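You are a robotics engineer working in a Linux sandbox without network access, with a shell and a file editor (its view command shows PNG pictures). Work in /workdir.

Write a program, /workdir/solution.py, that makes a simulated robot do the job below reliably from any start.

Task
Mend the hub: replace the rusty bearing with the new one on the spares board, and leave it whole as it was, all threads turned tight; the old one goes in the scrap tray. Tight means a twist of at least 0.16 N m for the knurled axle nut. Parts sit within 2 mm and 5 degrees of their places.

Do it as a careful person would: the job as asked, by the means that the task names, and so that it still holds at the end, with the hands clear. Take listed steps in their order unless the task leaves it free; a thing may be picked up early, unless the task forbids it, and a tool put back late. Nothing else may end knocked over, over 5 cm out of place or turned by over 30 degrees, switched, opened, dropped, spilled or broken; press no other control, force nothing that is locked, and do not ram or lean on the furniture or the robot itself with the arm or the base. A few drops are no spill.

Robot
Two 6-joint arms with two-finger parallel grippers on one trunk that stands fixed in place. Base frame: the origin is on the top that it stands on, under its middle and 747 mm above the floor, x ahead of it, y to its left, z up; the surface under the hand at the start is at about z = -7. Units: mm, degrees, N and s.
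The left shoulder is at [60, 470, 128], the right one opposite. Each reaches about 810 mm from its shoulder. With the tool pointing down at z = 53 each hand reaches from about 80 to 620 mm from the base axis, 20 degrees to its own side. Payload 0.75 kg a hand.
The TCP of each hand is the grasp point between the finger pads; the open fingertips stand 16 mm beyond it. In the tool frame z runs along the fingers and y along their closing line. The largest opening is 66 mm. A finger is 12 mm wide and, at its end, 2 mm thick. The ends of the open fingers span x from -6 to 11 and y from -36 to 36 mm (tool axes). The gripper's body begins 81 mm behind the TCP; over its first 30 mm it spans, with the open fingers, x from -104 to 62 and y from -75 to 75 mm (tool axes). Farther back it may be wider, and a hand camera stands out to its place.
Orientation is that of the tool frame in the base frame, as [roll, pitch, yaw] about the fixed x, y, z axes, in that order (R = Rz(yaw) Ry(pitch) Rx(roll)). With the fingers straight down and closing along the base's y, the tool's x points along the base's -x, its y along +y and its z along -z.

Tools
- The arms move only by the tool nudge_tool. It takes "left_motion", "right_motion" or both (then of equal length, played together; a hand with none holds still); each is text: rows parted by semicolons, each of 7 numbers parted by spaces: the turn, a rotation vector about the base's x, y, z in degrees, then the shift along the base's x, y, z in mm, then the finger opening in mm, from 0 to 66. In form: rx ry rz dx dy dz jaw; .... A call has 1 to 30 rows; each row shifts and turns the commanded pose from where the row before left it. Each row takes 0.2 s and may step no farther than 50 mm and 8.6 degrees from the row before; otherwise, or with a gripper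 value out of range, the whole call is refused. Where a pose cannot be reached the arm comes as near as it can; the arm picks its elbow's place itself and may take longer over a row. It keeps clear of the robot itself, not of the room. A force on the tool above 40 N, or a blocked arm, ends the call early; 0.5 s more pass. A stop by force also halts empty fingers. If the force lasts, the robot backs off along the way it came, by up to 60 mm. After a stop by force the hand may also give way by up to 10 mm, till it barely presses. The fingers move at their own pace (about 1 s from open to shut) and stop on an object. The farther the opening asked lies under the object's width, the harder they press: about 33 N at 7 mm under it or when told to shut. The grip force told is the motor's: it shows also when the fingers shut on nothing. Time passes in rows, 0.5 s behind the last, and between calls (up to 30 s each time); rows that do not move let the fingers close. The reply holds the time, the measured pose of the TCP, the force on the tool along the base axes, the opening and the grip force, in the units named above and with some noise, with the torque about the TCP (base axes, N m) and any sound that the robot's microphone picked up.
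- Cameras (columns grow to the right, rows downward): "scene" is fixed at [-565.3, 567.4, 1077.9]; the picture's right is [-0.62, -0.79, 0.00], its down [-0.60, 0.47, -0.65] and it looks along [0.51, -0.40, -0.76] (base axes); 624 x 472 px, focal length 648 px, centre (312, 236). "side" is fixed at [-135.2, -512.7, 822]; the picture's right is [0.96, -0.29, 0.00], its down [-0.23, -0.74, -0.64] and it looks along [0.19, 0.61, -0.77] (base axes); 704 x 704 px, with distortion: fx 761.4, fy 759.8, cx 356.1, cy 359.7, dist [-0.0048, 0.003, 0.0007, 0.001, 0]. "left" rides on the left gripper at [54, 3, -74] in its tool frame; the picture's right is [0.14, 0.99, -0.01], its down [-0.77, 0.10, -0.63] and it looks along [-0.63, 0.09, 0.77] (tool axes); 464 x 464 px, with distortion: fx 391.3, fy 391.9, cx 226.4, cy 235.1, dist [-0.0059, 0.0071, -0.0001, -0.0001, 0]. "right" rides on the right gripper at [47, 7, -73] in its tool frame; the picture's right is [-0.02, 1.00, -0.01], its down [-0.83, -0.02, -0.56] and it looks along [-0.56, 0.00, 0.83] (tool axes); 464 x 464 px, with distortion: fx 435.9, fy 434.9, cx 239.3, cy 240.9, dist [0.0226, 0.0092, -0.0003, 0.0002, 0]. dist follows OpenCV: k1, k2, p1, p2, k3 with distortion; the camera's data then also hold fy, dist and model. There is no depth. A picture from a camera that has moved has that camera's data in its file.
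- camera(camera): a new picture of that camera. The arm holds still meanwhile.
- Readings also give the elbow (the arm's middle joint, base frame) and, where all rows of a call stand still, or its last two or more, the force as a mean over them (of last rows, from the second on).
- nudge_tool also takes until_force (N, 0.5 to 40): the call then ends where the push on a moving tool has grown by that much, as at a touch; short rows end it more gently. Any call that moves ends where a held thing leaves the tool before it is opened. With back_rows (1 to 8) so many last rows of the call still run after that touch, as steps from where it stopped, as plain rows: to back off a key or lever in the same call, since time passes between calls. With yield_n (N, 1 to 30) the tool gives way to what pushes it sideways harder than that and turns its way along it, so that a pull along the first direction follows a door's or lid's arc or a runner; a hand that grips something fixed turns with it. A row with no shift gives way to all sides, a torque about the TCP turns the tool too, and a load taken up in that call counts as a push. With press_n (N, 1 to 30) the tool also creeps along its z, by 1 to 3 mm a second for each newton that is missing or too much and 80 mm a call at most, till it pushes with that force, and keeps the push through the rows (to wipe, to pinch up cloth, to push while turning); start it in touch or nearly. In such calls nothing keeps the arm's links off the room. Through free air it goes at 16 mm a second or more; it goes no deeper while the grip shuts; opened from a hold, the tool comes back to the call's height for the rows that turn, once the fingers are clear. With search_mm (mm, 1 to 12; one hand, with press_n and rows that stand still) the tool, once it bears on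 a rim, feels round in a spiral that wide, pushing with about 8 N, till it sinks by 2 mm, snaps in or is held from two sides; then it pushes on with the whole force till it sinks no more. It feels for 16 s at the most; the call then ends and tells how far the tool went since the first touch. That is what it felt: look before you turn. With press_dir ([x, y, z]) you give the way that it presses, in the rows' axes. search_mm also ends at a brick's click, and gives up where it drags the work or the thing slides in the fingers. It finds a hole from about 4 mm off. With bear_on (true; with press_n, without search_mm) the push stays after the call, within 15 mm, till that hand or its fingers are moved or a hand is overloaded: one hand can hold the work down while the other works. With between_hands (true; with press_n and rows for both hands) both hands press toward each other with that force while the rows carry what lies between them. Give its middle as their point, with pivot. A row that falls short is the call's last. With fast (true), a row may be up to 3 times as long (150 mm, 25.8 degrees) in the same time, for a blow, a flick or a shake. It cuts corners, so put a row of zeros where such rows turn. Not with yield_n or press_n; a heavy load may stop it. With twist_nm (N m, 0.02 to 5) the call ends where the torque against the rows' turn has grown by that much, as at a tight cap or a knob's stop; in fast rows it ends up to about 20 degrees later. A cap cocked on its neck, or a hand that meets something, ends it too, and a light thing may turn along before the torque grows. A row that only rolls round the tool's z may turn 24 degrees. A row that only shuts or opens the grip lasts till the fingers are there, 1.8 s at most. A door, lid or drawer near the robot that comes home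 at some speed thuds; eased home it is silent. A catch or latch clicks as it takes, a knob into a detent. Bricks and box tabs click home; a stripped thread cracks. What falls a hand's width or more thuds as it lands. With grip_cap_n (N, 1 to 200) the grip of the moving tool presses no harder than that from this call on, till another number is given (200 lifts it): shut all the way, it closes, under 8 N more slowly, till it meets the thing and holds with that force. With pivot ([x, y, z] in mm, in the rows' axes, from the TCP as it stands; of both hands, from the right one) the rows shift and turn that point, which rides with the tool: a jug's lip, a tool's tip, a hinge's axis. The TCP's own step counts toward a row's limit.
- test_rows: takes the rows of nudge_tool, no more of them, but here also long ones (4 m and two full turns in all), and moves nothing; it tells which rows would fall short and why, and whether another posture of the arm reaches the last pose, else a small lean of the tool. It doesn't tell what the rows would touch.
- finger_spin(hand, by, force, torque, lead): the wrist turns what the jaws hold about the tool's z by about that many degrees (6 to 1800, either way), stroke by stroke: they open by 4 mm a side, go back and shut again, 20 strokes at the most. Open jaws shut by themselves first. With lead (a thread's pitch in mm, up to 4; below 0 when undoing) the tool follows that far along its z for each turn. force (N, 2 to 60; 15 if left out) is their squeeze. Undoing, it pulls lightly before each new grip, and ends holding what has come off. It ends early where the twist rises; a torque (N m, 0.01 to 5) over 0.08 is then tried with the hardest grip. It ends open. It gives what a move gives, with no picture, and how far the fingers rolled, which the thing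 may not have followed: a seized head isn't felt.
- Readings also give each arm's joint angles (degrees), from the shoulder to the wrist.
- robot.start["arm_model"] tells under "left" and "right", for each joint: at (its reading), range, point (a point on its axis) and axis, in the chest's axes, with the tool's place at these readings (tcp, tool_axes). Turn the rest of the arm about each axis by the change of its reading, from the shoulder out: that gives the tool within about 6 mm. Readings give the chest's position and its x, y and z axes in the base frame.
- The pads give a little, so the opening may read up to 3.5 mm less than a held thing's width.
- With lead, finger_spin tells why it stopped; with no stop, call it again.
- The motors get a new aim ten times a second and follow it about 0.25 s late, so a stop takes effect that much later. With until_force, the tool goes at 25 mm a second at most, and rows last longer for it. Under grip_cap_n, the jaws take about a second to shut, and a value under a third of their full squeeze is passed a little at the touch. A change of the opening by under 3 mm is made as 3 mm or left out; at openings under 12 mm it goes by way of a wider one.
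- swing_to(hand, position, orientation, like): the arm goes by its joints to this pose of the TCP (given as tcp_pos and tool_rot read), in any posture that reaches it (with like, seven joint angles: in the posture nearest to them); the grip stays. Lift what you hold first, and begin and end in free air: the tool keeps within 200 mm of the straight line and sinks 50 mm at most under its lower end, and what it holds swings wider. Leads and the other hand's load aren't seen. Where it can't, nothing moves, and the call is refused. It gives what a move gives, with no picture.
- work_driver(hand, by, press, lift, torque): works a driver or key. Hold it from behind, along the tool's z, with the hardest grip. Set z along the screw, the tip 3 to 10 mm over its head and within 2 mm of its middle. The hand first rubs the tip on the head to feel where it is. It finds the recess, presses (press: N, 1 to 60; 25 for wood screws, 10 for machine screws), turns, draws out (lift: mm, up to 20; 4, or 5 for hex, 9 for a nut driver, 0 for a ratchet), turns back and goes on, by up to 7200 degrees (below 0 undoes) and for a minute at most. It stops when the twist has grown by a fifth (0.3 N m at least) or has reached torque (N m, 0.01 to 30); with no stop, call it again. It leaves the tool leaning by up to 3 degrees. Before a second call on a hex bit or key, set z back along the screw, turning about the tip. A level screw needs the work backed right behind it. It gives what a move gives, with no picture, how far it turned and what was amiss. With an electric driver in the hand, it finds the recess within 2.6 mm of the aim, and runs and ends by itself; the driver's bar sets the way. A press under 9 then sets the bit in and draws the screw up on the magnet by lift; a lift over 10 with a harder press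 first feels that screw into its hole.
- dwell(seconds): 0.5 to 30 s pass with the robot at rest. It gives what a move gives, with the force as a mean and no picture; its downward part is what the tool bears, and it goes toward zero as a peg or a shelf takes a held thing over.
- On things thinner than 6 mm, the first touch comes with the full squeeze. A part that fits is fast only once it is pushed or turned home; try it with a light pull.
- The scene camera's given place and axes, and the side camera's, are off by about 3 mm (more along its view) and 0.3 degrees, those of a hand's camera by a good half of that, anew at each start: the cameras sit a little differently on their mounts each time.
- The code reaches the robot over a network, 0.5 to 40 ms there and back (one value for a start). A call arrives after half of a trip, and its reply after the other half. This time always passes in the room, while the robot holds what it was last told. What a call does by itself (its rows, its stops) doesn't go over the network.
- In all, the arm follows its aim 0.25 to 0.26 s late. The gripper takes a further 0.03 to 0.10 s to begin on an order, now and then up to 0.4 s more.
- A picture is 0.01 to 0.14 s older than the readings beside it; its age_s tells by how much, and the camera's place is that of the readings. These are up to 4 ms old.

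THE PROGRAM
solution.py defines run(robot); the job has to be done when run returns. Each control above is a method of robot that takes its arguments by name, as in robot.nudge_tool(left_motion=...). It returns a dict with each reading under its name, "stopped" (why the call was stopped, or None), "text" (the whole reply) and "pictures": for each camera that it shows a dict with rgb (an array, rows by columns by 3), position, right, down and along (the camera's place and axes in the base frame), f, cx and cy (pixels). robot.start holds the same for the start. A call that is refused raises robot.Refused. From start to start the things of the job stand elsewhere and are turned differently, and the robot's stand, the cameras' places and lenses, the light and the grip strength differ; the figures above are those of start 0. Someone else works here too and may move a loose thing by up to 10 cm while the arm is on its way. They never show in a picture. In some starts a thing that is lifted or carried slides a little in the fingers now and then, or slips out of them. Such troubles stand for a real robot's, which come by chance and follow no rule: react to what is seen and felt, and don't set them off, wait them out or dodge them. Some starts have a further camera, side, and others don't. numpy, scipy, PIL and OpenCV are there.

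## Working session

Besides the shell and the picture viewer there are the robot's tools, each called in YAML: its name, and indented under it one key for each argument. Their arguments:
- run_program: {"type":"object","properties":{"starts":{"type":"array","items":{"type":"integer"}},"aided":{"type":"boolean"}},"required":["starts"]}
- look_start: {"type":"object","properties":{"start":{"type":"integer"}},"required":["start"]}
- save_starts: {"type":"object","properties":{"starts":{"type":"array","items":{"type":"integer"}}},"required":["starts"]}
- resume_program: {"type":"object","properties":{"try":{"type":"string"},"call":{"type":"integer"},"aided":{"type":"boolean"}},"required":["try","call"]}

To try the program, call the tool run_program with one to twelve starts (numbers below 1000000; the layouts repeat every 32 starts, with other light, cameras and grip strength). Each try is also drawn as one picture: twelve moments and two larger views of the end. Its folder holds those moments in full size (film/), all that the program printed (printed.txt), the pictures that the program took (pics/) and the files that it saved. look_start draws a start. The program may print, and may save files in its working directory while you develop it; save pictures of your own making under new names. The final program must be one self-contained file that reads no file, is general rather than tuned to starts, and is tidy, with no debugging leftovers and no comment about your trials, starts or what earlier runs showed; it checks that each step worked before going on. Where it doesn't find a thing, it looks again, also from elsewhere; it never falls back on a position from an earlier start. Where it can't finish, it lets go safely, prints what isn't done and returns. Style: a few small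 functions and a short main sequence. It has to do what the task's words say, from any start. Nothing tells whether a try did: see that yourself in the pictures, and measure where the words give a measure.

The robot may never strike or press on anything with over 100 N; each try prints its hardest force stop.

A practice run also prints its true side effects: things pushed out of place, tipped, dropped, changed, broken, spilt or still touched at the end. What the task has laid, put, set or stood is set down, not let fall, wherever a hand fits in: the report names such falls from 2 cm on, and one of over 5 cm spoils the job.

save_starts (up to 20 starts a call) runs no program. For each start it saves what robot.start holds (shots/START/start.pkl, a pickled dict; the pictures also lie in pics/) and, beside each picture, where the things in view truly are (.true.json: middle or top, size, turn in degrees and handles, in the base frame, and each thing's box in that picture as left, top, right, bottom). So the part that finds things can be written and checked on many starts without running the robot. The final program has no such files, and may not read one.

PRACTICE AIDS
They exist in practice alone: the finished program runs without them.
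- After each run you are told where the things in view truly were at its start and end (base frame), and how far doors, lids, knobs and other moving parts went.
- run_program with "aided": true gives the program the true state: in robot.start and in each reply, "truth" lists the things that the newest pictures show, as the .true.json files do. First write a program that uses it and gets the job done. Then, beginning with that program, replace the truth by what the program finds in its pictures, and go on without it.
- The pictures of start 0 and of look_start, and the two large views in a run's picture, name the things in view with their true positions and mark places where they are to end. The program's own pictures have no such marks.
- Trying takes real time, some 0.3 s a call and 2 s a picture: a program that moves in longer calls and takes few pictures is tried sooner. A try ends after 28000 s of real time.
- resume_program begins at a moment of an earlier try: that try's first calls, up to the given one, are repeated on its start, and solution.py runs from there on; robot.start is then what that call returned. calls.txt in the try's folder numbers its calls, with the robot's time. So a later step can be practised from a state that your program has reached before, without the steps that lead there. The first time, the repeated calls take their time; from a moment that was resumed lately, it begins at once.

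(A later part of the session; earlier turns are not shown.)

```bash
cd /workdir && wc -l src/*.py && cat src/a_head.py src/b_vision.py
```

```text
  126 src/a_head.py
  169 src/b_vision.py
  201 src/c_arm.py
  138 src/d_bench.py
  207 src/e_find.py
  144 src/f_handle.py
  264 src/g_hub.py
   38 src/y_debug.py
  131 src/z_main.py
 1418 total
"""Replace the rusty bearing of a hub that stands on its axle stand, and scrap the old one.

Lengths are in mm, and z counts from the table top. A pose is a 4 x 4 matrix: a tool's has its origin at
the pinch point between the fingertips, a part's in the middle of its underside.
"""
from contextlib import suppress
from dataclasses import dataclass, replace
from functools import cached_property
from itertools import product

import cv2
import numpy as np
from numpy.linalg import inv, norm
from scipy import ndimage
from scipy.interpolate import CubicSpline
from scipy.optimize import least_squares
from scipy.spatial.transform import Rotation


class Trouble(Exception):
    """A step did not work."""


class NoRoom(Trouble):
    """An arm cannot take a pose."""


# ---------------------------------------------------------------- parts

@dataclass(frozen=True, eq=False)
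class Part:
    """A turned part, described by its nominal measures."""
    name: str
    height: float
    solids: list                        # cylinders: radius, from height, to height
    rings: list                         # further circular edges: radius, height
    colour: str = ''
    patches: list = ()                  # circles that have (+1) or lack (-1) the colour: radius, height, sign
    screens: list = ()                  # cylinders of other parts that hide some of this one
    seat: float = 0                     # height of its underside on the axle
    pinch: float = 0                    # height at which it is gripped
    width: float = 0                    # its width there

    @property
    def radius(self):
        return max(radius for radius, _, _ in self.solids)

    def solids_of(self, others):
        """The cylinders of other parts on the axle, in this part's frame."""
        return [(radius, low + part.seat - self.seat, high + part.seat - self.seat)
                for part in others for radius, low, high in part.solids]

    def joined(self, others):
        """This part and others on the axle as one."""
        rings = [(radius, height + part.seat - self.seat) for part in others for radius, height in part.rings]
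        top = max(part.seat + part.height for part in [self, *others])
        return replace(self, height=top - self.seat, solids=self.solids + self.solids_of(others),
                       rings=self.rings + rings)


PITCH, LOWER_SEAT, BARREL, FLANGE_TOP, UPPER_SEAT = 2, 48, 80, 111, 114
AXLE = Part('axle', 148, [(20, 30, 36), (10, 36, 48), (5.5, 48, 147.5)], [])
BEARING = Part('bearing', 10, [(16, 0.3, 9.45)], [(6, 9.45), (8.9, 10), (13.45, 10)], 'blue',
               [(10.3, 10, 1), (12.2, 10, 1), (21, 10, -1)], seat=UPPER_SEAT, pinch=7.5, width=32)
RUSTY = replace(BEARING, name='rusty bearing', colour='rust', patches=[(9, 10, 1), (14, 10, 1), (24, 10, -1)], pinch=6.5)
SPACER = Part('spacer tube', 56, [(8.5, 0.3, 55.7)], [(6, 55.7)], seat=58, pinch=48, width=17)
SHELL = Part('hub shell', 64, [(19.4, 0, 7.3), (27.8, 7.3, 10.2), (15, 10.2, 53.8), (27.8, 53.8, 56.7), (19.4, 56.7, 63.6)],
             [], 'red', [(25, 57, 1), (22, 10, 1), (12, 32, 1), (48, 32, -1)], seat=54, pinch=62.5, width=39)
CAP = Part('dust cap', 13, [(17, 0.3, 3.2), (10.3, 3.2, 12.6)], [(6.3, 12.6)], seat=124, pinch=9, width=20)
NUT = Part('axle nut', 12, [(13.2, 0.3, 11.4)], [(6.05, 11.4)], seat=137, pinch=6.5, width=26.5)
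NUT_TRAVEL = replace(NUT, solids=[(13.2, 0, 21)])
TRAY = Part('scrap tray', 21, [(70, 0, 21)], [], 'yellow', [(15, 4, 1), (30, 4, 1), (44, 12, 1), (72, 12, -1)])


# ---------------------------------------------------------------- geometry

def turn(vector):
    return cv2.Rodrigues(np.asarray(vector, float))[0]


def frame(place=(0, 0, 0), rotation=np.eye(3)):
    pose = np.eye(4)
    pose[:3, :3], pose[:3, 3] = rotation, place
    return pose


def upright(place, yaw=0):
    return frame(place, turn([0, 0, np.radians(yaw)]))


def pointing(place, yaw, lean=0):
    """The tool pose that points down at a place, with the camera facing along yaw and lowered by lean."""
    return upright(place, yaw) @ frame(rotation=turn([0, np.radians(180 - lean), 0]))


def gap(pose, other):
    """The shift and the rotation vector that lead from the other pose to this one."""
    return np.r_[pose[:3, 3] - other[:3, 3], Rotation.from_matrix(pose[:3, :3] @ other[:3, :3].T).as_rotvec()]


def shifted(pose, step):
    return frame(pose[:3, 3] + step[:3], turn(step[3:]) @ pose[:3, :3])


def raised(pose, height):
    return frame([0, 0, height]) @ pose


def withdrawn(pose, distance):
    return pose @ frame([0, 0, -distance])


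def apply(pose, points):
    return np.asarray(points) @ pose[:3, :3].T + pose[:3, 3]


def circle(radius, height, count):
    angle = np.arange(count) * 2 * np.pi / count
    return np.c_[radius * np.cos(angle), radius * np.sin(angle), np.full(count, height)]


def lattice(reach, step):
    """Shifts that fill a box of the given half sizes."""
    return np.array(list(product(*(np.arange(-(half // step), half // step + 1) * step for half in reach))))


# ---------------------------------------------------------------- seeing

def ramp(value, low, high):
    return np.clip((value - low) / (high - low), 0, 1)


class View:
    """A picture, the pose of its camera, and which of its pixels count."""

    def __init__(self, picture, pose):
        self.lens, self.pose = picture, pose
        self.rgb = np.asarray(picture['rgb'], np.float32)
        self.tones = cv2.GaussianBlur(20 * np.sqrt(self.rgb + 10), (0, 0), 0.7)
        self.clear = np.pad(np.ones(np.subtract(self.rgb.shape[:2], 8), np.float32), 4)

    def hide(self, corners):
        """Disregard the pixels that a convex body covers."""
        cv2.fillConvexPoly(self.clear, cv2.convexHull(self.project(corners).astype(np.int32)), 0)

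    def project(self, points):
        lens, local = self.lens, apply(inv(self.pose), points)
        x, y = (np.clip(local[..., k] / np.maximum(local[..., 2], 1), -3, 3) for k in (0, 1))
        k1, k2, p1, p2, k3 = lens.get('dist', np.zeros(5))
        r = np.minimum(x * x + y * y, 1)
        bulge = 1 + r * (k1 + r * (k2 + r * k3))
        x, y = x * bulge + 2 * p1 * x * y + p2 * (r + 2 * x * x), y * bulge + 2 * p2 * x * y + p1 * (r + 2 * y * y)
        return np.stack([lens['f'] * x + lens['cx'], lens.get('fy', lens['f']) * y + lens['cy']], -1)

    @staticmethod
    def sample(image, pixels):
        return cv2.remap(image, pixels.astype(np.float32), None, cv2.INTER_LINEAR)

    @cached_property
    def hues(self):
        """Logarithms of red over green, of blue over green, and of green."""
        red, green, blue = np.log(cv2.GaussianBlur(self.rgb, (0, 0), 0.7) + 12).transpose(2, 0, 1)
        return red - green, blue - green, green

    def colour(self, name):
        """How much each pixel looks like the named colour, from 0 to 1."""
        red, blue, light = self.hues
        table = [np.median(hue[2 * red + blue <= np.percentile(2 * red + blue, 20)]) for hue in self.hues]
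        return self.clear * {
            'red': ramp(red, 0.4, 0.7) * ramp(blue + 0.4 * red, -0.12, 0),
            'rust': ramp(red - blue, 0.03, 0.13) * ramp(abs(red - 0.3), 0.35, 0.25) * ramp(blue, -0.55, -0.4),
            'yellow': ramp(blue, -0.5, -0.8) * ramp(red, 0.45, 0.3),
            'blue': ramp(blue, 0.12, 0.28) * ramp(blue - red, 0.2, 0.4),
            'bare': (red < 0.55 * table[0]) & (abs(blue - table[1]) < 0.14) & (light > table[2] - 0.7),
            'white': (red > 0.5 * table[0]) & (abs(blue) < 0.3) & (light > table[2] + 0.1),
        }[name]

    @cached_property
    def grain(self):
        """The way the edges run at each pixel, as a vector of the doubled angle that is 1 long on a clear edge."""
        dx, dy = (cv2.Sobel(self.tones, -1, *order, scale=1 / 8) for order in ((1, 0), (0, 1)))
        tensor = np.dstack([term.sum(2) for term in (dx * dx - dy * dy, 2 * dx * dy, dx * dx + dy * dy)])
        tensor = cv2.GaussianBlur(tensor, (0, 0), 1.5)
        return tensor[..., :2] / (tensor[..., 2:] + 3 * np.median(tensor[..., 2]) + 4)

    def edges(self, pixels, normals, reach):
        """The nearest clear edge along each normal: its pixel and a weight."""
        along = np.arange(-reach - 1, reach + 1.01, 0.5)
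        tones = self.sample(self.tones, pixels[:, None] + along[:, None] * normals[:, None])
        slope = norm(tones[:, 2:] - tones[:, :-2], axis=2)
        before, here, after, along = slope[:, :-2], slope[:, 1:-1], slope[:, 2:], along[2:-2]
        merit = ((here > before) & (here >= after)) * np.sqrt(here) * np.exp(-(along / reach) ** 2)
        best = np.arange(len(pixels)), merit.argmax(1)
        bend = np.minimum(before[best] - 2 * here[best] + after[best], -1e-6)
        offset = along[best[1]] + np.clip((before[best] - after[best]) / (4 * bend), -0.5, 0.5)
        weight = ramp(here[best], 3, 14) * (merit[best] > 0) * self.sample(self.clear, pixels[None])[0]
        return pixels + offset[:, None] * normals, weight


def unhidden(points, solids, eye):
    """Which of the points the eye sees past the cylinders."""
    seen, ray = np.ones(len(points), bool), eye - points
    for radius, bottom, top in solids:
        ends = (np.array([[bottom + 0.02], [top - 0.02]]) - points[:, 2]) / ray[:, 2]
        first, last = np.maximum(ends.min(0), 0), np.minimum(ends.max(0), 1)
        nearest = np.clip(-(points * ray)[:, :2].sum(1) / (ray * ray)[:, :2].sum(1), first, last)
        seen &= (last <= first) | (norm((points + nearest[:, None] * ray)[:, :2], axis=1) > radius - 0.01)
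    return seen


def outline(view, part, pose, size):
    """Points on the visible edges of the part, in its own frame, and the edges' normals in the picture."""
    eye = apply(inv(pose), view.pose[:3, 3]) / size
    rims = [(radius, height) for radius, *heights in part.solids for height in heights] + list(part.rings)
    points = [circle(radius, height, int(4 * radius) + 16) for radius, height in rims]
    ways = [np.cross([0, 0, 1], ring) for ring in points]
    for (radius, bottom, top), side in product(part.solids, (-1, 1)):
        angle = np.arctan2(eye[1], eye[0]) + side * np.arccos(min(1, radius / norm(eye[:2])))
        heights = np.arange(bottom + 0.1, top, 2)
        points.append([(radius * np.cos(angle), radius * np.sin(angle), height) for height in heights])
        ways.append([(0, 0, 10)] * len(heights))
    points, ways = np.vstack(points), np.vstack(ways)
    seen = unhidden(points, [*part.solids, *part.screens], eye)
    points, ways = points[seen] * size, ways[seen] / 100
    normals = (view.project(apply(pose, points + ways)) - view.project(apply(pose, points)))[:, ::-1] * [1, -1]
    return points, normals / norm(normals, axis=1, keepdims=True)


def edge_match(view, part, pose, size, shifts):
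    """For each shift of the pose, how well the picture's edges run along the part's."""
    points, normals = outline(view, part, pose, size)
    thin = slice(None, None, len(points) // 120 + 1)
    (x, y), pixels = normals[thin].T, view.project(apply(pose, points[thin]) + shifts[:, None])
    seen = view.sample(view.clear, pixels)
    total = ((view.sample(view.grain, pixels) * np.c_[x * x - y * y, 2 * x * y]).sum(2) * seen).sum(1)
    return np.maximum(total, 0) / np.maximum(seen.sum(1), 0.6 * len(x))


def colour_match(view, part, pose, size, shifts):
    """For each shift of the pose, how well the part's colour shows on it and ends around it."""
    colour, shares = view.colour(part.colour), []
    for wanted in (1, -1):
        points = np.vstack([circle(radius, height, 16) for radius, height, sign in part.patches if sign == wanted])
        pixels = view.project(apply(pose, points * size) + shifts[:, None])
        seen = np.maximum(view.sample(view.clear, pixels).mean(1), 0.5)
        shares.append(view.sample(colour, pixels).mean(1) / seen)
    return shares[0] * (1 - 0.8 * shares[1])


def match(view, part, pose, size, shifts=np.zeros((1, 3))):
    score = edge_match(view, part, pose, size, shifts)
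    return score * np.sqrt(colour_match(view, part, pose, size, shifts)) if part.colour else score


def search(view, part, pose, size, reach, depth=0):
    """The best matching pose within a reach sideways and a depth along the line of sight."""
    sight = apply(pose, [0, 0, part.height * size]) - view.pose[:3, 3]
    step = max(norm(sight) / 140, reach / 80)
    deeper = np.linspace(-depth, depth, 9 if depth else 1)[:, None, None]
    shifts = lattice((reach, reach, 0), step)
    rough = (colour_match if part.colour and reach > 10 else edge_match)(view, part, pose, size, shifts)
    close = []
    for _ in range(3):
        peak = shifts[rough.argmax()]
        rough[norm(shifts - peak, axis=1) < 5 * step] = -1
        close.append(peak + lattice((3, 3, 0), 0.375) * step + deeper * (sight + peak) / norm(sight + peak))
    close = np.reshape(close, (-1, 3))
    return frame(close[match(view, part, pose, size, close).argmax()]) @ pose


def fit(view, part, pose, size, play, reaches=(6, 4, 3, 2)):
    """Refine a pose on the picture's edges; play is the likely error of x, y, z (mm) and the tilt (degrees)."""
    middle = frame([0, 0, part.height * size])
    spread = np.r_[play[:3], np.radians([play[3]] * 2)]

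    def moved(change):
        return shifted(pose @ middle, np.r_[change * spread, 0]) @ inv(middle)

    def misfit(change):
        across = ((view.project(apply(moved(change), points)) - found) * normals).sum(1) * 3 / reach
        return np.r_[weight * np.sign(across) * np.sqrt(np.log1p(across ** 2)) / 2, change]

    change = np.zeros(5)
    for reach in reaches:
        points, normals = outline(view, part, moved(change), size)
        found, weight = view.edges(view.project(apply(moved(change), points)), normals, reach)
        change = least_squares(misfit, change, max_nfev=12).x
    return moved(change)


def camera_pose(picture):
    axes = np.transpose([picture['right'], picture['down'], picture['along']])
    return frame(picture['position'], Rotation.from_matrix(axes).as_matrix())
```

```bash
cd /workdir && cat src/c_arm.py src/d_bench.py
```

```text
# ---------------------------------------------------------------- moving

PINCH, TIP, PALM = 12, 4, 86                                # from the pinch point to the TCP, fingertips and palm
SAG = np.radians([0, 22, 13, 13, 13, 0]) / 10000            # of each joint, per mm of lever
GIVE = 0.001 / np.array([43, 265, 227, 10, 37, 10])         # and per mm of lever and N on the tool
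FRICTION = np.radians([0.14, 0, 0.39, 0.16, 0.18, 0.15])    # how far a joint's aim must lead to move it
LOADED = np.radians([0, 0.0017, 0, 0, 0, 0])                # and how much more per mm of lever
LIMITS = np.radians([[-170, -88, 14, -85, -100, -175], [170, 78, 165, 85, 122, 175]])
HOPS = (0, 40, 100, 180, 200)                               # how high a way across the table may rise
HAND = np.array([(0, 0, -127, 38), (0, 0, -172, 40), (0, 0, -212, 45), (0, 50, -112, 30), (0, -50, -112, 30),
                 (55, 5, -91, 13), (-50, 0, -134, 16), (-84, 0, -129, 30)])     # spheres: x, y, z, radius
FINGER = np.array([(13, 10, -57, 15), (-13, 10, -57, 15), (0, 5, -24, 13), (0, 2, -4, 4)])
FINGER_CORNERS = np.array([(8, 0, 6), (-4, 0, 6), (8, 4, 6), (30, 3, -56), (-22, 5, -56), (30, 20, -56)])


class Arm:
    """One arm: its kinematics with their calibration, and moves that allow for sag and joint friction."""

    def __init__(self, robot, hand):
        self.robot, self.hand = robot, hand
        model = robot.start['arm_model'][hand]
        joints = np.array([model['point'][k] for k in (1, 3, 5)] + [model['tcp']])
        self.shoulder = joints[0] + robot.start['chest position']
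        self.links = norm(np.diff(joints, axis=0), axis=1) + [0, 0, PINCH]
        self.offset, self.base = np.zeros(6), frame([0, 0, 4])
        self.jaw, self.load, self.hold, self.busy = 66, None, None, False
        side = np.sign(self.shoulder[1])
        self.home = pointing(self.shoulder + [270, -60 * side, 190], -12 * side)
        self.read(robot.start)
        self.mount = self.bracket = inv(self.reading) @ camera_pose(robot.start['pictures'][hand])
        self.wake()

    def wake(self):
        """Command the pose at which the arm stands, so that later steps count from a known one."""
        self.goal, self.trim, self.lead, self.pull = self.joints, np.zeros(6), np.zeros(6), 0
        self.aim = self.aim_for(self.goal)
        angles = Rotation.from_matrix(self.aim[:3, :3]).as_euler('xyz', degrees=True)
        with suppress(self.robot.Refused):
            self.read(self.robot.swing_to(hand=self.hand, position=apply(self.aim, [0, 0, -PINCH]).tolist(),
                                          orientation=angles.tolist(), like=list(self.posture)))

    def chain(self, joints):
        """The elbow's place and the tool's pose as the motors read them."""
        upper, fore = Rotation.from_euler('ZY', [joints[:2], [joints[0], joints[1] + joints[2]]]).as_matrix()
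        tool = fore @ Rotation.from_euler('ZYZ', joints[3:]).as_matrix()
        elbow = self.shoulder + upper[:, 2] * self.links[0]
        return elbow, frame(elbow + fore[:, 2] * self.links[1] + tool[:, 2] * self.links[2], tool)

    def solve(self, pose):
        """The inverse of chain."""
        upper, fore, hand = self.links
        x, y, z = pose[:3, 3] - pose[:3, 2] * hand - self.shoulder
        bend = np.arccos(np.clip((x * x + y * y + z * z - upper ** 2 - fore ** 2) / (2 * upper * fore), -1, 1))
        lean = np.arctan2(np.hypot(x, y), z) - np.arctan2(fore * np.sin(bend), upper + fore * np.cos(bend))
        wrist = Rotation.from_euler('ZY', [np.arctan2(y, x), lean + bend]).as_matrix().T @ pose[:3, :3]
        twist = (np.arctan2(wrist[1, 2], wrist[0, 2]) + np.pi / 2) % np.pi - np.pi / 2
        wrist = turn([0, 0, -twist]) @ wrist
        return np.array([np.arctan2(y, x), lean, bend, twist,
                         np.arctan2(wrist[0, 2], wrist[2, 2]), np.arctan2(wrist[1, 0], wrist[1, 1])])

    def pose_at(self, joints):
        return self.base @ self.chain(joints + self.offset)[1]

    def joints_for(self, pose):
        return self.solve(inv(self.base) @ pose) - self.offset

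    @property
    def pose(self):
        return self.pose_at(self.joints)

    @property
    def target(self):
        return self.pose_at(self.goal)

    def heading(self, place):
        return np.degrees(np.arctan2(place[1] - self.shoulder[1], place[0] - self.shoulder[0]))

    def spheres(self, joints, jaw):
        """Spheres that cover the forearm, the hand and the fingers."""
        elbow, pose = self.chain(joints + self.offset)
        balls = np.vstack([HAND] + [(FINGER + [0, jaw / 2, 0, 0]) * [1, side, 1, 1] for side in (1, -1)])
        balls[:, :3] = apply(self.base @ pose, balls[:, :3])
        return np.vstack([np.linspace([*elbow, 45], balls[2], 6)[:-1], balls])

    def read(self, reply):
        rotation = Rotation.from_euler('xyz', reply[self.hand + '_tool_rot'], degrees=True).as_matrix()
        self.reading = frame(reply[self.hand + '_tcp_pos'], rotation) @ frame([0, 0, PINCH])
        self.joints, self.posture = self.solve(self.reading), reply[self.hand + '_joint angles']
        self.width, self.squeeze = reply[self.hand + '_grip_width'], reply[self.hand + '_finger_force']
        self.force, self.twist = reply[self.hand + '_force'][2], reply[self.hand + '_moment'][2]
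        self.reply = reply  #D

    def aim_for(self, joints):
        """The pose to command so that the joints come to these angles, and pull up with the set force."""
        lever = np.array([self.chain(joints + step)[1][2, 3] for step in np.eye(6) / 1000])
        lever = 1000 * (lever - self.chain(joints)[1][2, 3])
        lead = (FRICTION + LOADED * abs(lever)) * self.lead
        return self.chain(joints + self.trim + lead + (SAG + GIVE * self.pull) * lever)[1]

    def play(self, path, rest=0, **options):
        """Run through a list of joint goals and then some rows at rest; tells whether nothing stopped it."""
        rows, tcp = [], frame([0, 0, -PINCH])
        path = [self.goal] + list(path)
        for index, joints in enumerate(path):
            ahead = path[min(index + 2, len(path) - 1)] - self.goal
            self.lead = np.clip(self.lead + ahead / np.radians(0.16), -1, 1)
            aim = self.aim_for(joints)
            step = gap(aim @ tcp, self.aim @ tcp)
            count = 1 if options.get('fast') else int(max(norm(step[:3]) / 45, norm(step[3:]) / 0.14)) + 1
            rows += [[*np.degrees(step[3:] / count), *step[:3] / count, self.jaw]] * count
            self.goal, self.aim = joints, aim
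        rows += [[0] * 6 + [self.jaw]] * rest
        for first in range(0, len(rows), 30):
            text = ';'.join(' '.join(f'{value:.4f}' for value in row) for row in rows[first:first + 30])
            reply = self.robot.nudge_tool(**{self.hand + '_motion': text}, **options)
            self.read(reply)
            heard(self, reply)  #D
            if reply['stopped'] or 'out of reach' in reply['text']:
                self.goal, self.aim = self.joints, self.reading
                return False
        return True

    def line(self, pose, step, start=None):
        """Joint goals along the straight line to a pose."""
        start = self.target if start is None else start
        way = gap(pose, start)
        count = int(max(norm(way[:3]) / step, norm(way[3:]) / np.radians(5))) + 1
        return [self.joints_for(shifted(start, way * share)) for share in np.linspace(0, 1, count + 1)[1:]]

    def above(self, pose, height):
        """The pose raised by a height; for the greatest, the home pose swung to its side."""
        if height < HOPS[-1]:
            return raised(pose, height)
        return self.pose_at(np.r_[self.joints_for(pose)[0], self.joints_for(self.home)[1:]])

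    def route(self, pose, lift, drop, inward):
        """Joint goals that lead up, across with a bulge toward the shoulder, and down to a pose."""
        first, last = self.above(self.target, lift), self.above(pose, drop)
        start, end = self.joints_for(first), self.joints_for(last)
        middle = self.pose_at((start + end) / 2)
        bulge = frame(apply(upright([0, 0, 0], self.heading(middle[:3, 3])), [-inward, 0, 0]))
        across = CubicSpline([0, 0.5, 1], [start, self.joints_for(bulge @ middle) if inward else (start + end) / 2, end])
        sweep = [self.pose_at(joints) for joints in across(np.linspace(0, 1, 9))]
        steps = np.array([gap(*pair) for pair in zip(sweep[1:], sweep)])
        count = int(8 * max(norm(steps[:, :3], axis=1).max() / 25, norm(steps[:, 3:], axis=1).max() / 0.11)) + 1
        return self.line(first, 20) + list(across(np.linspace(0, 1, count + 1)[1:])) + self.line(pose, 20, last)

    def move(self, pose, step=8):
        if not self.play(self.line(pose, step)):
            raise Trouble(f'the {self.hand} arm was stopped on its way')

    def creep(self, pose, stride=1, force=4):
        """Inch straight up or down to a pose, unless the resistance grows by force first; gives the mm left."""
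        way = np.sign(self.pose[2, 3] - pose[2, 3])
        height, left, free = way * (self.target[2, 3] - pose[2, 3]), abs(self.pose[2, 3] - pose[2, 3]), [8 - way]
        trace = []  #D
        while left > 0.4 and height > -10:
            height -= np.clip(left / 3, 1, stride)
            astray = gap(self.target, self.pose) * [1, 1, 0, 0.5, 0.5, 0.5]
            self.trim = np.clip(self.trim + self.joints_for(shifted(self.target, astray / 2)) - self.goal, -0.03, 0.03)
            went = self.play(self.line(raised(pose, way * height), 3))
            before, left = left, way * (self.pose[2, 3] - pose[2, 3])
            trace.append('%.1f/%.0f' % (left, way * self.force))  #D
            if before - left > 0.6:
                free.append(way * self.force)
            if not went or way * self.force > np.median(free) + force:
                break
        note('   creep', int(way), ' '.join(trace), 'aim', round(height, 1), gap(self.pose, pose)[:2], 'trim', np.degrees(self.trim).round(1), level=2)  #D
        return left

    def relax(self):
        """Stay where the arm is without pushing."""
        self.goal = self.joints_for(raised(self.target, self.pose[2, 3] - self.target[2, 3]))
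        self.trim, self.lead, self.pull = self.joints - self.goal, np.zeros(6), 0
        self.play([])

    def grip(self, jaw):
        self.jaw = np.clip(jaw, 0, 66)
        self.relax()
        self.play([], rest=1)

    def roll(self, angle, rise=0, step=22, **options):
        """Turn the last joint to an angle, while the tool rises."""
        end = self.joints_for(raised(self.target, rise))
        end[5] = np.radians(angle)
        count = int(np.degrees(abs(end[5] - self.goal[5])) / step) + 1
        return self.play(np.linspace(self.goal, end, count + 1)[1:], fast=step > 8, **options)

    def view(self, past_load=True):
        """A picture from the hand's camera, in which the fingers and as a rule the load do not count."""
        picture = self.robot.camera(camera=self.hand)['pictures'][self.hand]
        self.joints = self.solve(camera_pose(picture) @ inv(self.bracket))
        view = View(picture, self.pose @ self.mount)
        for side in (1, -1):
            view.hide(apply(self.pose, (FINGER_CORNERS + [0, self.width / 2 + bool(self.load), 0]) * [1, side, 1]))
        if self.load and past_load:
            rims = [circle(1.1 * radius + 1, 1.05 * z, 16) for radius, *ends in self.load.solids for z in ends]
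            view.hide(apply(self.pose @ self.hold, np.vstack(rims)))
        return view


# ---------------------------------------------------------------- the bench and ways across it

CELL = 4
CELLS = np.stack(np.meshgrid(np.arange(-700, 700, CELL), np.arange(-700, 700, CELL), [0], indexing='ij'), -1)[:, :, 0]
LEAFLET_DEPTH, LEAFLET_WIDTH, LEAFLET_HEIGHT, LEAFLET_LEAN = 193, 420, 265, 0.5
TRUNK = np.array([(0, 0, 25, 58), (0, 0, 75, 40)] + [(22 - 0.3 * z, 0, z, 26) for z in range(110, 700, 20)])


def distances(place):
    return norm((CELLS - place)[..., :2], axis=2)


def plan(view, image, height=0):
    """What an image of the view holds over each cell of the table, at a height."""
    return view.sample(image, view.project(CELLS + [0, 0, height]))


def find_leaflet(views):
    """The pose of the leaflet's lower edge, where a white face toward the robot stands out against the table."""
    contrasts, places = [view.colour('white') - view.colour('bare') for view in views], CELLS[::2, ::2]
    layers = {z: sum(plan(*each, z) for each in zip(views, contrasts))[::2, ::2] for z in (-40, -15, -4, 4, 30, 80)}
    best = -np.inf, None
    for yaw in range(0, 360, 4):
        turned = upright([0, 0, 0], yaw)
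        score = np.where((abs(places) < [480, 300, 1]).all(2) & (places @ turned[:3, 0] > 0), 0, -np.inf)
        for z, y in product(layers, range(-252, 253, 12)):
            spot = apply(turned, [LEAFLET_LEAN * z, y, 0])[:2] / (2 * CELL)
            weight = -1 if z < 0 else 1 if abs(y) < LEAFLET_WIDTH / 2 else -3
            score += weight * np.roll(layers[z], -spot.round().astype(int), (0, 1))
        if score.max() > best[0]:
            best = score.max(), upright(places.reshape(-1, 3)[score.argmax()], yaw)
    return best[1]


class Bench:
    """What is known of the table, the hub on it and the parts that are off the hub."""

    def __init__(self, robot):
        self.robot, self.arms = robot, [Arm(robot, 'left'), Arm(robot, 'right')]
        self.worker, self.helper = self.arms
        self.hub, self.size = None, 1.
        self.stack, self.loose = [SPACER, SHELL, BEARING, CAP, NUT], {}
        self.bare, self.leaflet = np.zeros(CELLS.shape[:2], bool), None

    def on_axle(self, height):
        """The place on the hub's axis at a nominal height."""
        return self.hub + [0, 0, height * self.size]

    def other(self, arm):
        return self.arms[arm is self.arms[0]]

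    def nearest(self, place):
        return min(self.arms, key=lambda arm: norm(arm.shoulder - place))

    def overview(self):
        """Fresh pictures of the fixed cameras; they are also entered in the map of bare table."""
        pictures = [self.robot.camera(camera=name)['pictures'][name]
                    for name in self.robot.start['pictures'] if name not in ('left', 'right')]
        views = [View(picture, raised(camera_pose(picture), 4)) for picture in pictures]
        for view in views:
            self.bare |= ndimage.binary_opening(plan(view, view.colour('bare')) > 0.9, iterations=2)
        return views

    def obstacles(self, arm, spare=(), at_once=False):
        """Spheres round the trunk, the other arm, the hub and the loose parts, except those to spare."""
        other = self.other(arm)
        balls = [TRUNK] + [[(*each.shoulder[:2], 50, 70), (*each.shoulder[:2], 140, 55)] for each in self.arms]
        joints = other.joints if other.busy or at_once else other.joints_for(other.home)
        balls.append(other.spheres(joints, other.width))
        if self.hub is not None and AXLE not in spare:
            balls.append([(*self.hub[:2], z * self.size, r) for z, r in ((-45, 85), (60, 32), (105, 32), (140, 20))])
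        for part, pose in self.loose.items():
            if part not in spare:
                balls.append([(*apply(pose, [0, 0, part.height * self.size - part.radius / 2]), part.radius + 4)])
        return np.vstack(balls)

    def clearance(self, arm, path, obstacles, jaw, floor=-np.inf):
        """The least room in mm that the arm and its load have along a list of joint goals."""
        room = []
        for joints in path:
            balls = arm.spheres(joints, jaw)
            room += [3 * np.degrees(np.minimum(joints - LIMITS[0], LIMITS[1] - joints).min()),
                     abs(arm.shoulder[1]) + 55 - abs(balls[0, 1]), (balls[:13, 2] - balls[:13, 3]).min() - 10,
                     norm(balls[7, :2] - arm.shoulder[:2]) - 110]
            if arm.load:
                lowest = apply(arm.pose_at(joints) @ arm.hold, [0, 0, arm.load.radius / 2])
                balls = np.vstack([balls, [*lowest, arm.load.radius + 2]])
            apart = norm(balls[:, None, :3] - obstacles[:, :3], axis=2) - balls[:, 3:] - obstacles[:, 3]
            x, y, z = apply(inv(self.leaflet), balls[:, :3]).T
            off_leaflet = np.max([0.9 * (LEAFLET_LEAN * z - x) - 8, x - LEAFLET_DEPTH, abs(y) - LEAFLET_WIDTH / 2 - 20,
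                                  z - LEAFLET_HEIGHT - 5], axis=0) - balls[:, 3]
            room += [apart.min(), off_leaflet.min(), (balls[:, 2] - balls[:, 3]).min() - floor]
        return min(room)

    def roomiest(self, arm, poses, spare=(), jaw=66, rise=50, least=0):
        """Of tool poses in order of liking, the first with ample room there and above, else the roomiest."""
        obstacles, best = self.obstacles(arm, spare), (None, least)
        for pose in poses:
            path = map(arm.joints_for, (pose, raised(pose, rise), withdrawn(pose, rise)))
            room = self.clearance(arm, path, obstacles, jaw)
            if room > best[1]:
                best = pose, room + 3
            if room > 15:
                break
        return best[0]

    def posture(self, arm, poses, *details):
        pose = self.roomiest(arm, poses, *details)
        if pose is None:
            raise NoRoom(f'the {arm.hand} arm has no room or reach')
        return pose

    def travel(self, arm, pose):
        """Take the arm to a pose by the shortest way that is clear; an idle other arm makes room first."""
        if pose is not arm.home and not self.other(arm).busy:
            self.rest(self.other(arm))
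        obstacles, best = self.obstacles(arm, at_once=True), (None, -np.inf)
        ends = self.clearance(arm, [arm.goal, arm.joints_for(pose)], obstacles, arm.jaw, 10)
        for detour in sorted(product(HOPS, HOPS, (0, 70, 160)), key=sum):
            path = arm.route(pose, *detour)
            room = self.clearance(arm, path, obstacles, arm.jaw, 10)
            if room > best[1] + 2:
                best = path, room
            if room > min(20, ends - 2):
                break
        note('   travel', arm.hand, pose[:3, 3], np.degrees(arm.joints_for(pose)).round(), 'room', round(best[1]), 'ends', round(ends), len(best[0]), level=1 if best[1] < min(0, ends - 3) else 2)  #D
        if best[1] < min(0, ends) - 5:
            raise NoRoom(f'the {arm.hand} arm finds no clear way')
        arm.trim = np.zeros(6)
        if not arm.play(best[0], rest=1):
            raise Trouble(f'the {arm.hand} arm was stopped on its way')

    def rest(self, arm):
        """Put the arm aside, if it is not there yet."""
        if norm(gap(arm.home, arm.pose)[:3]) > 40:
            self.travel(arm, arm.home)
```

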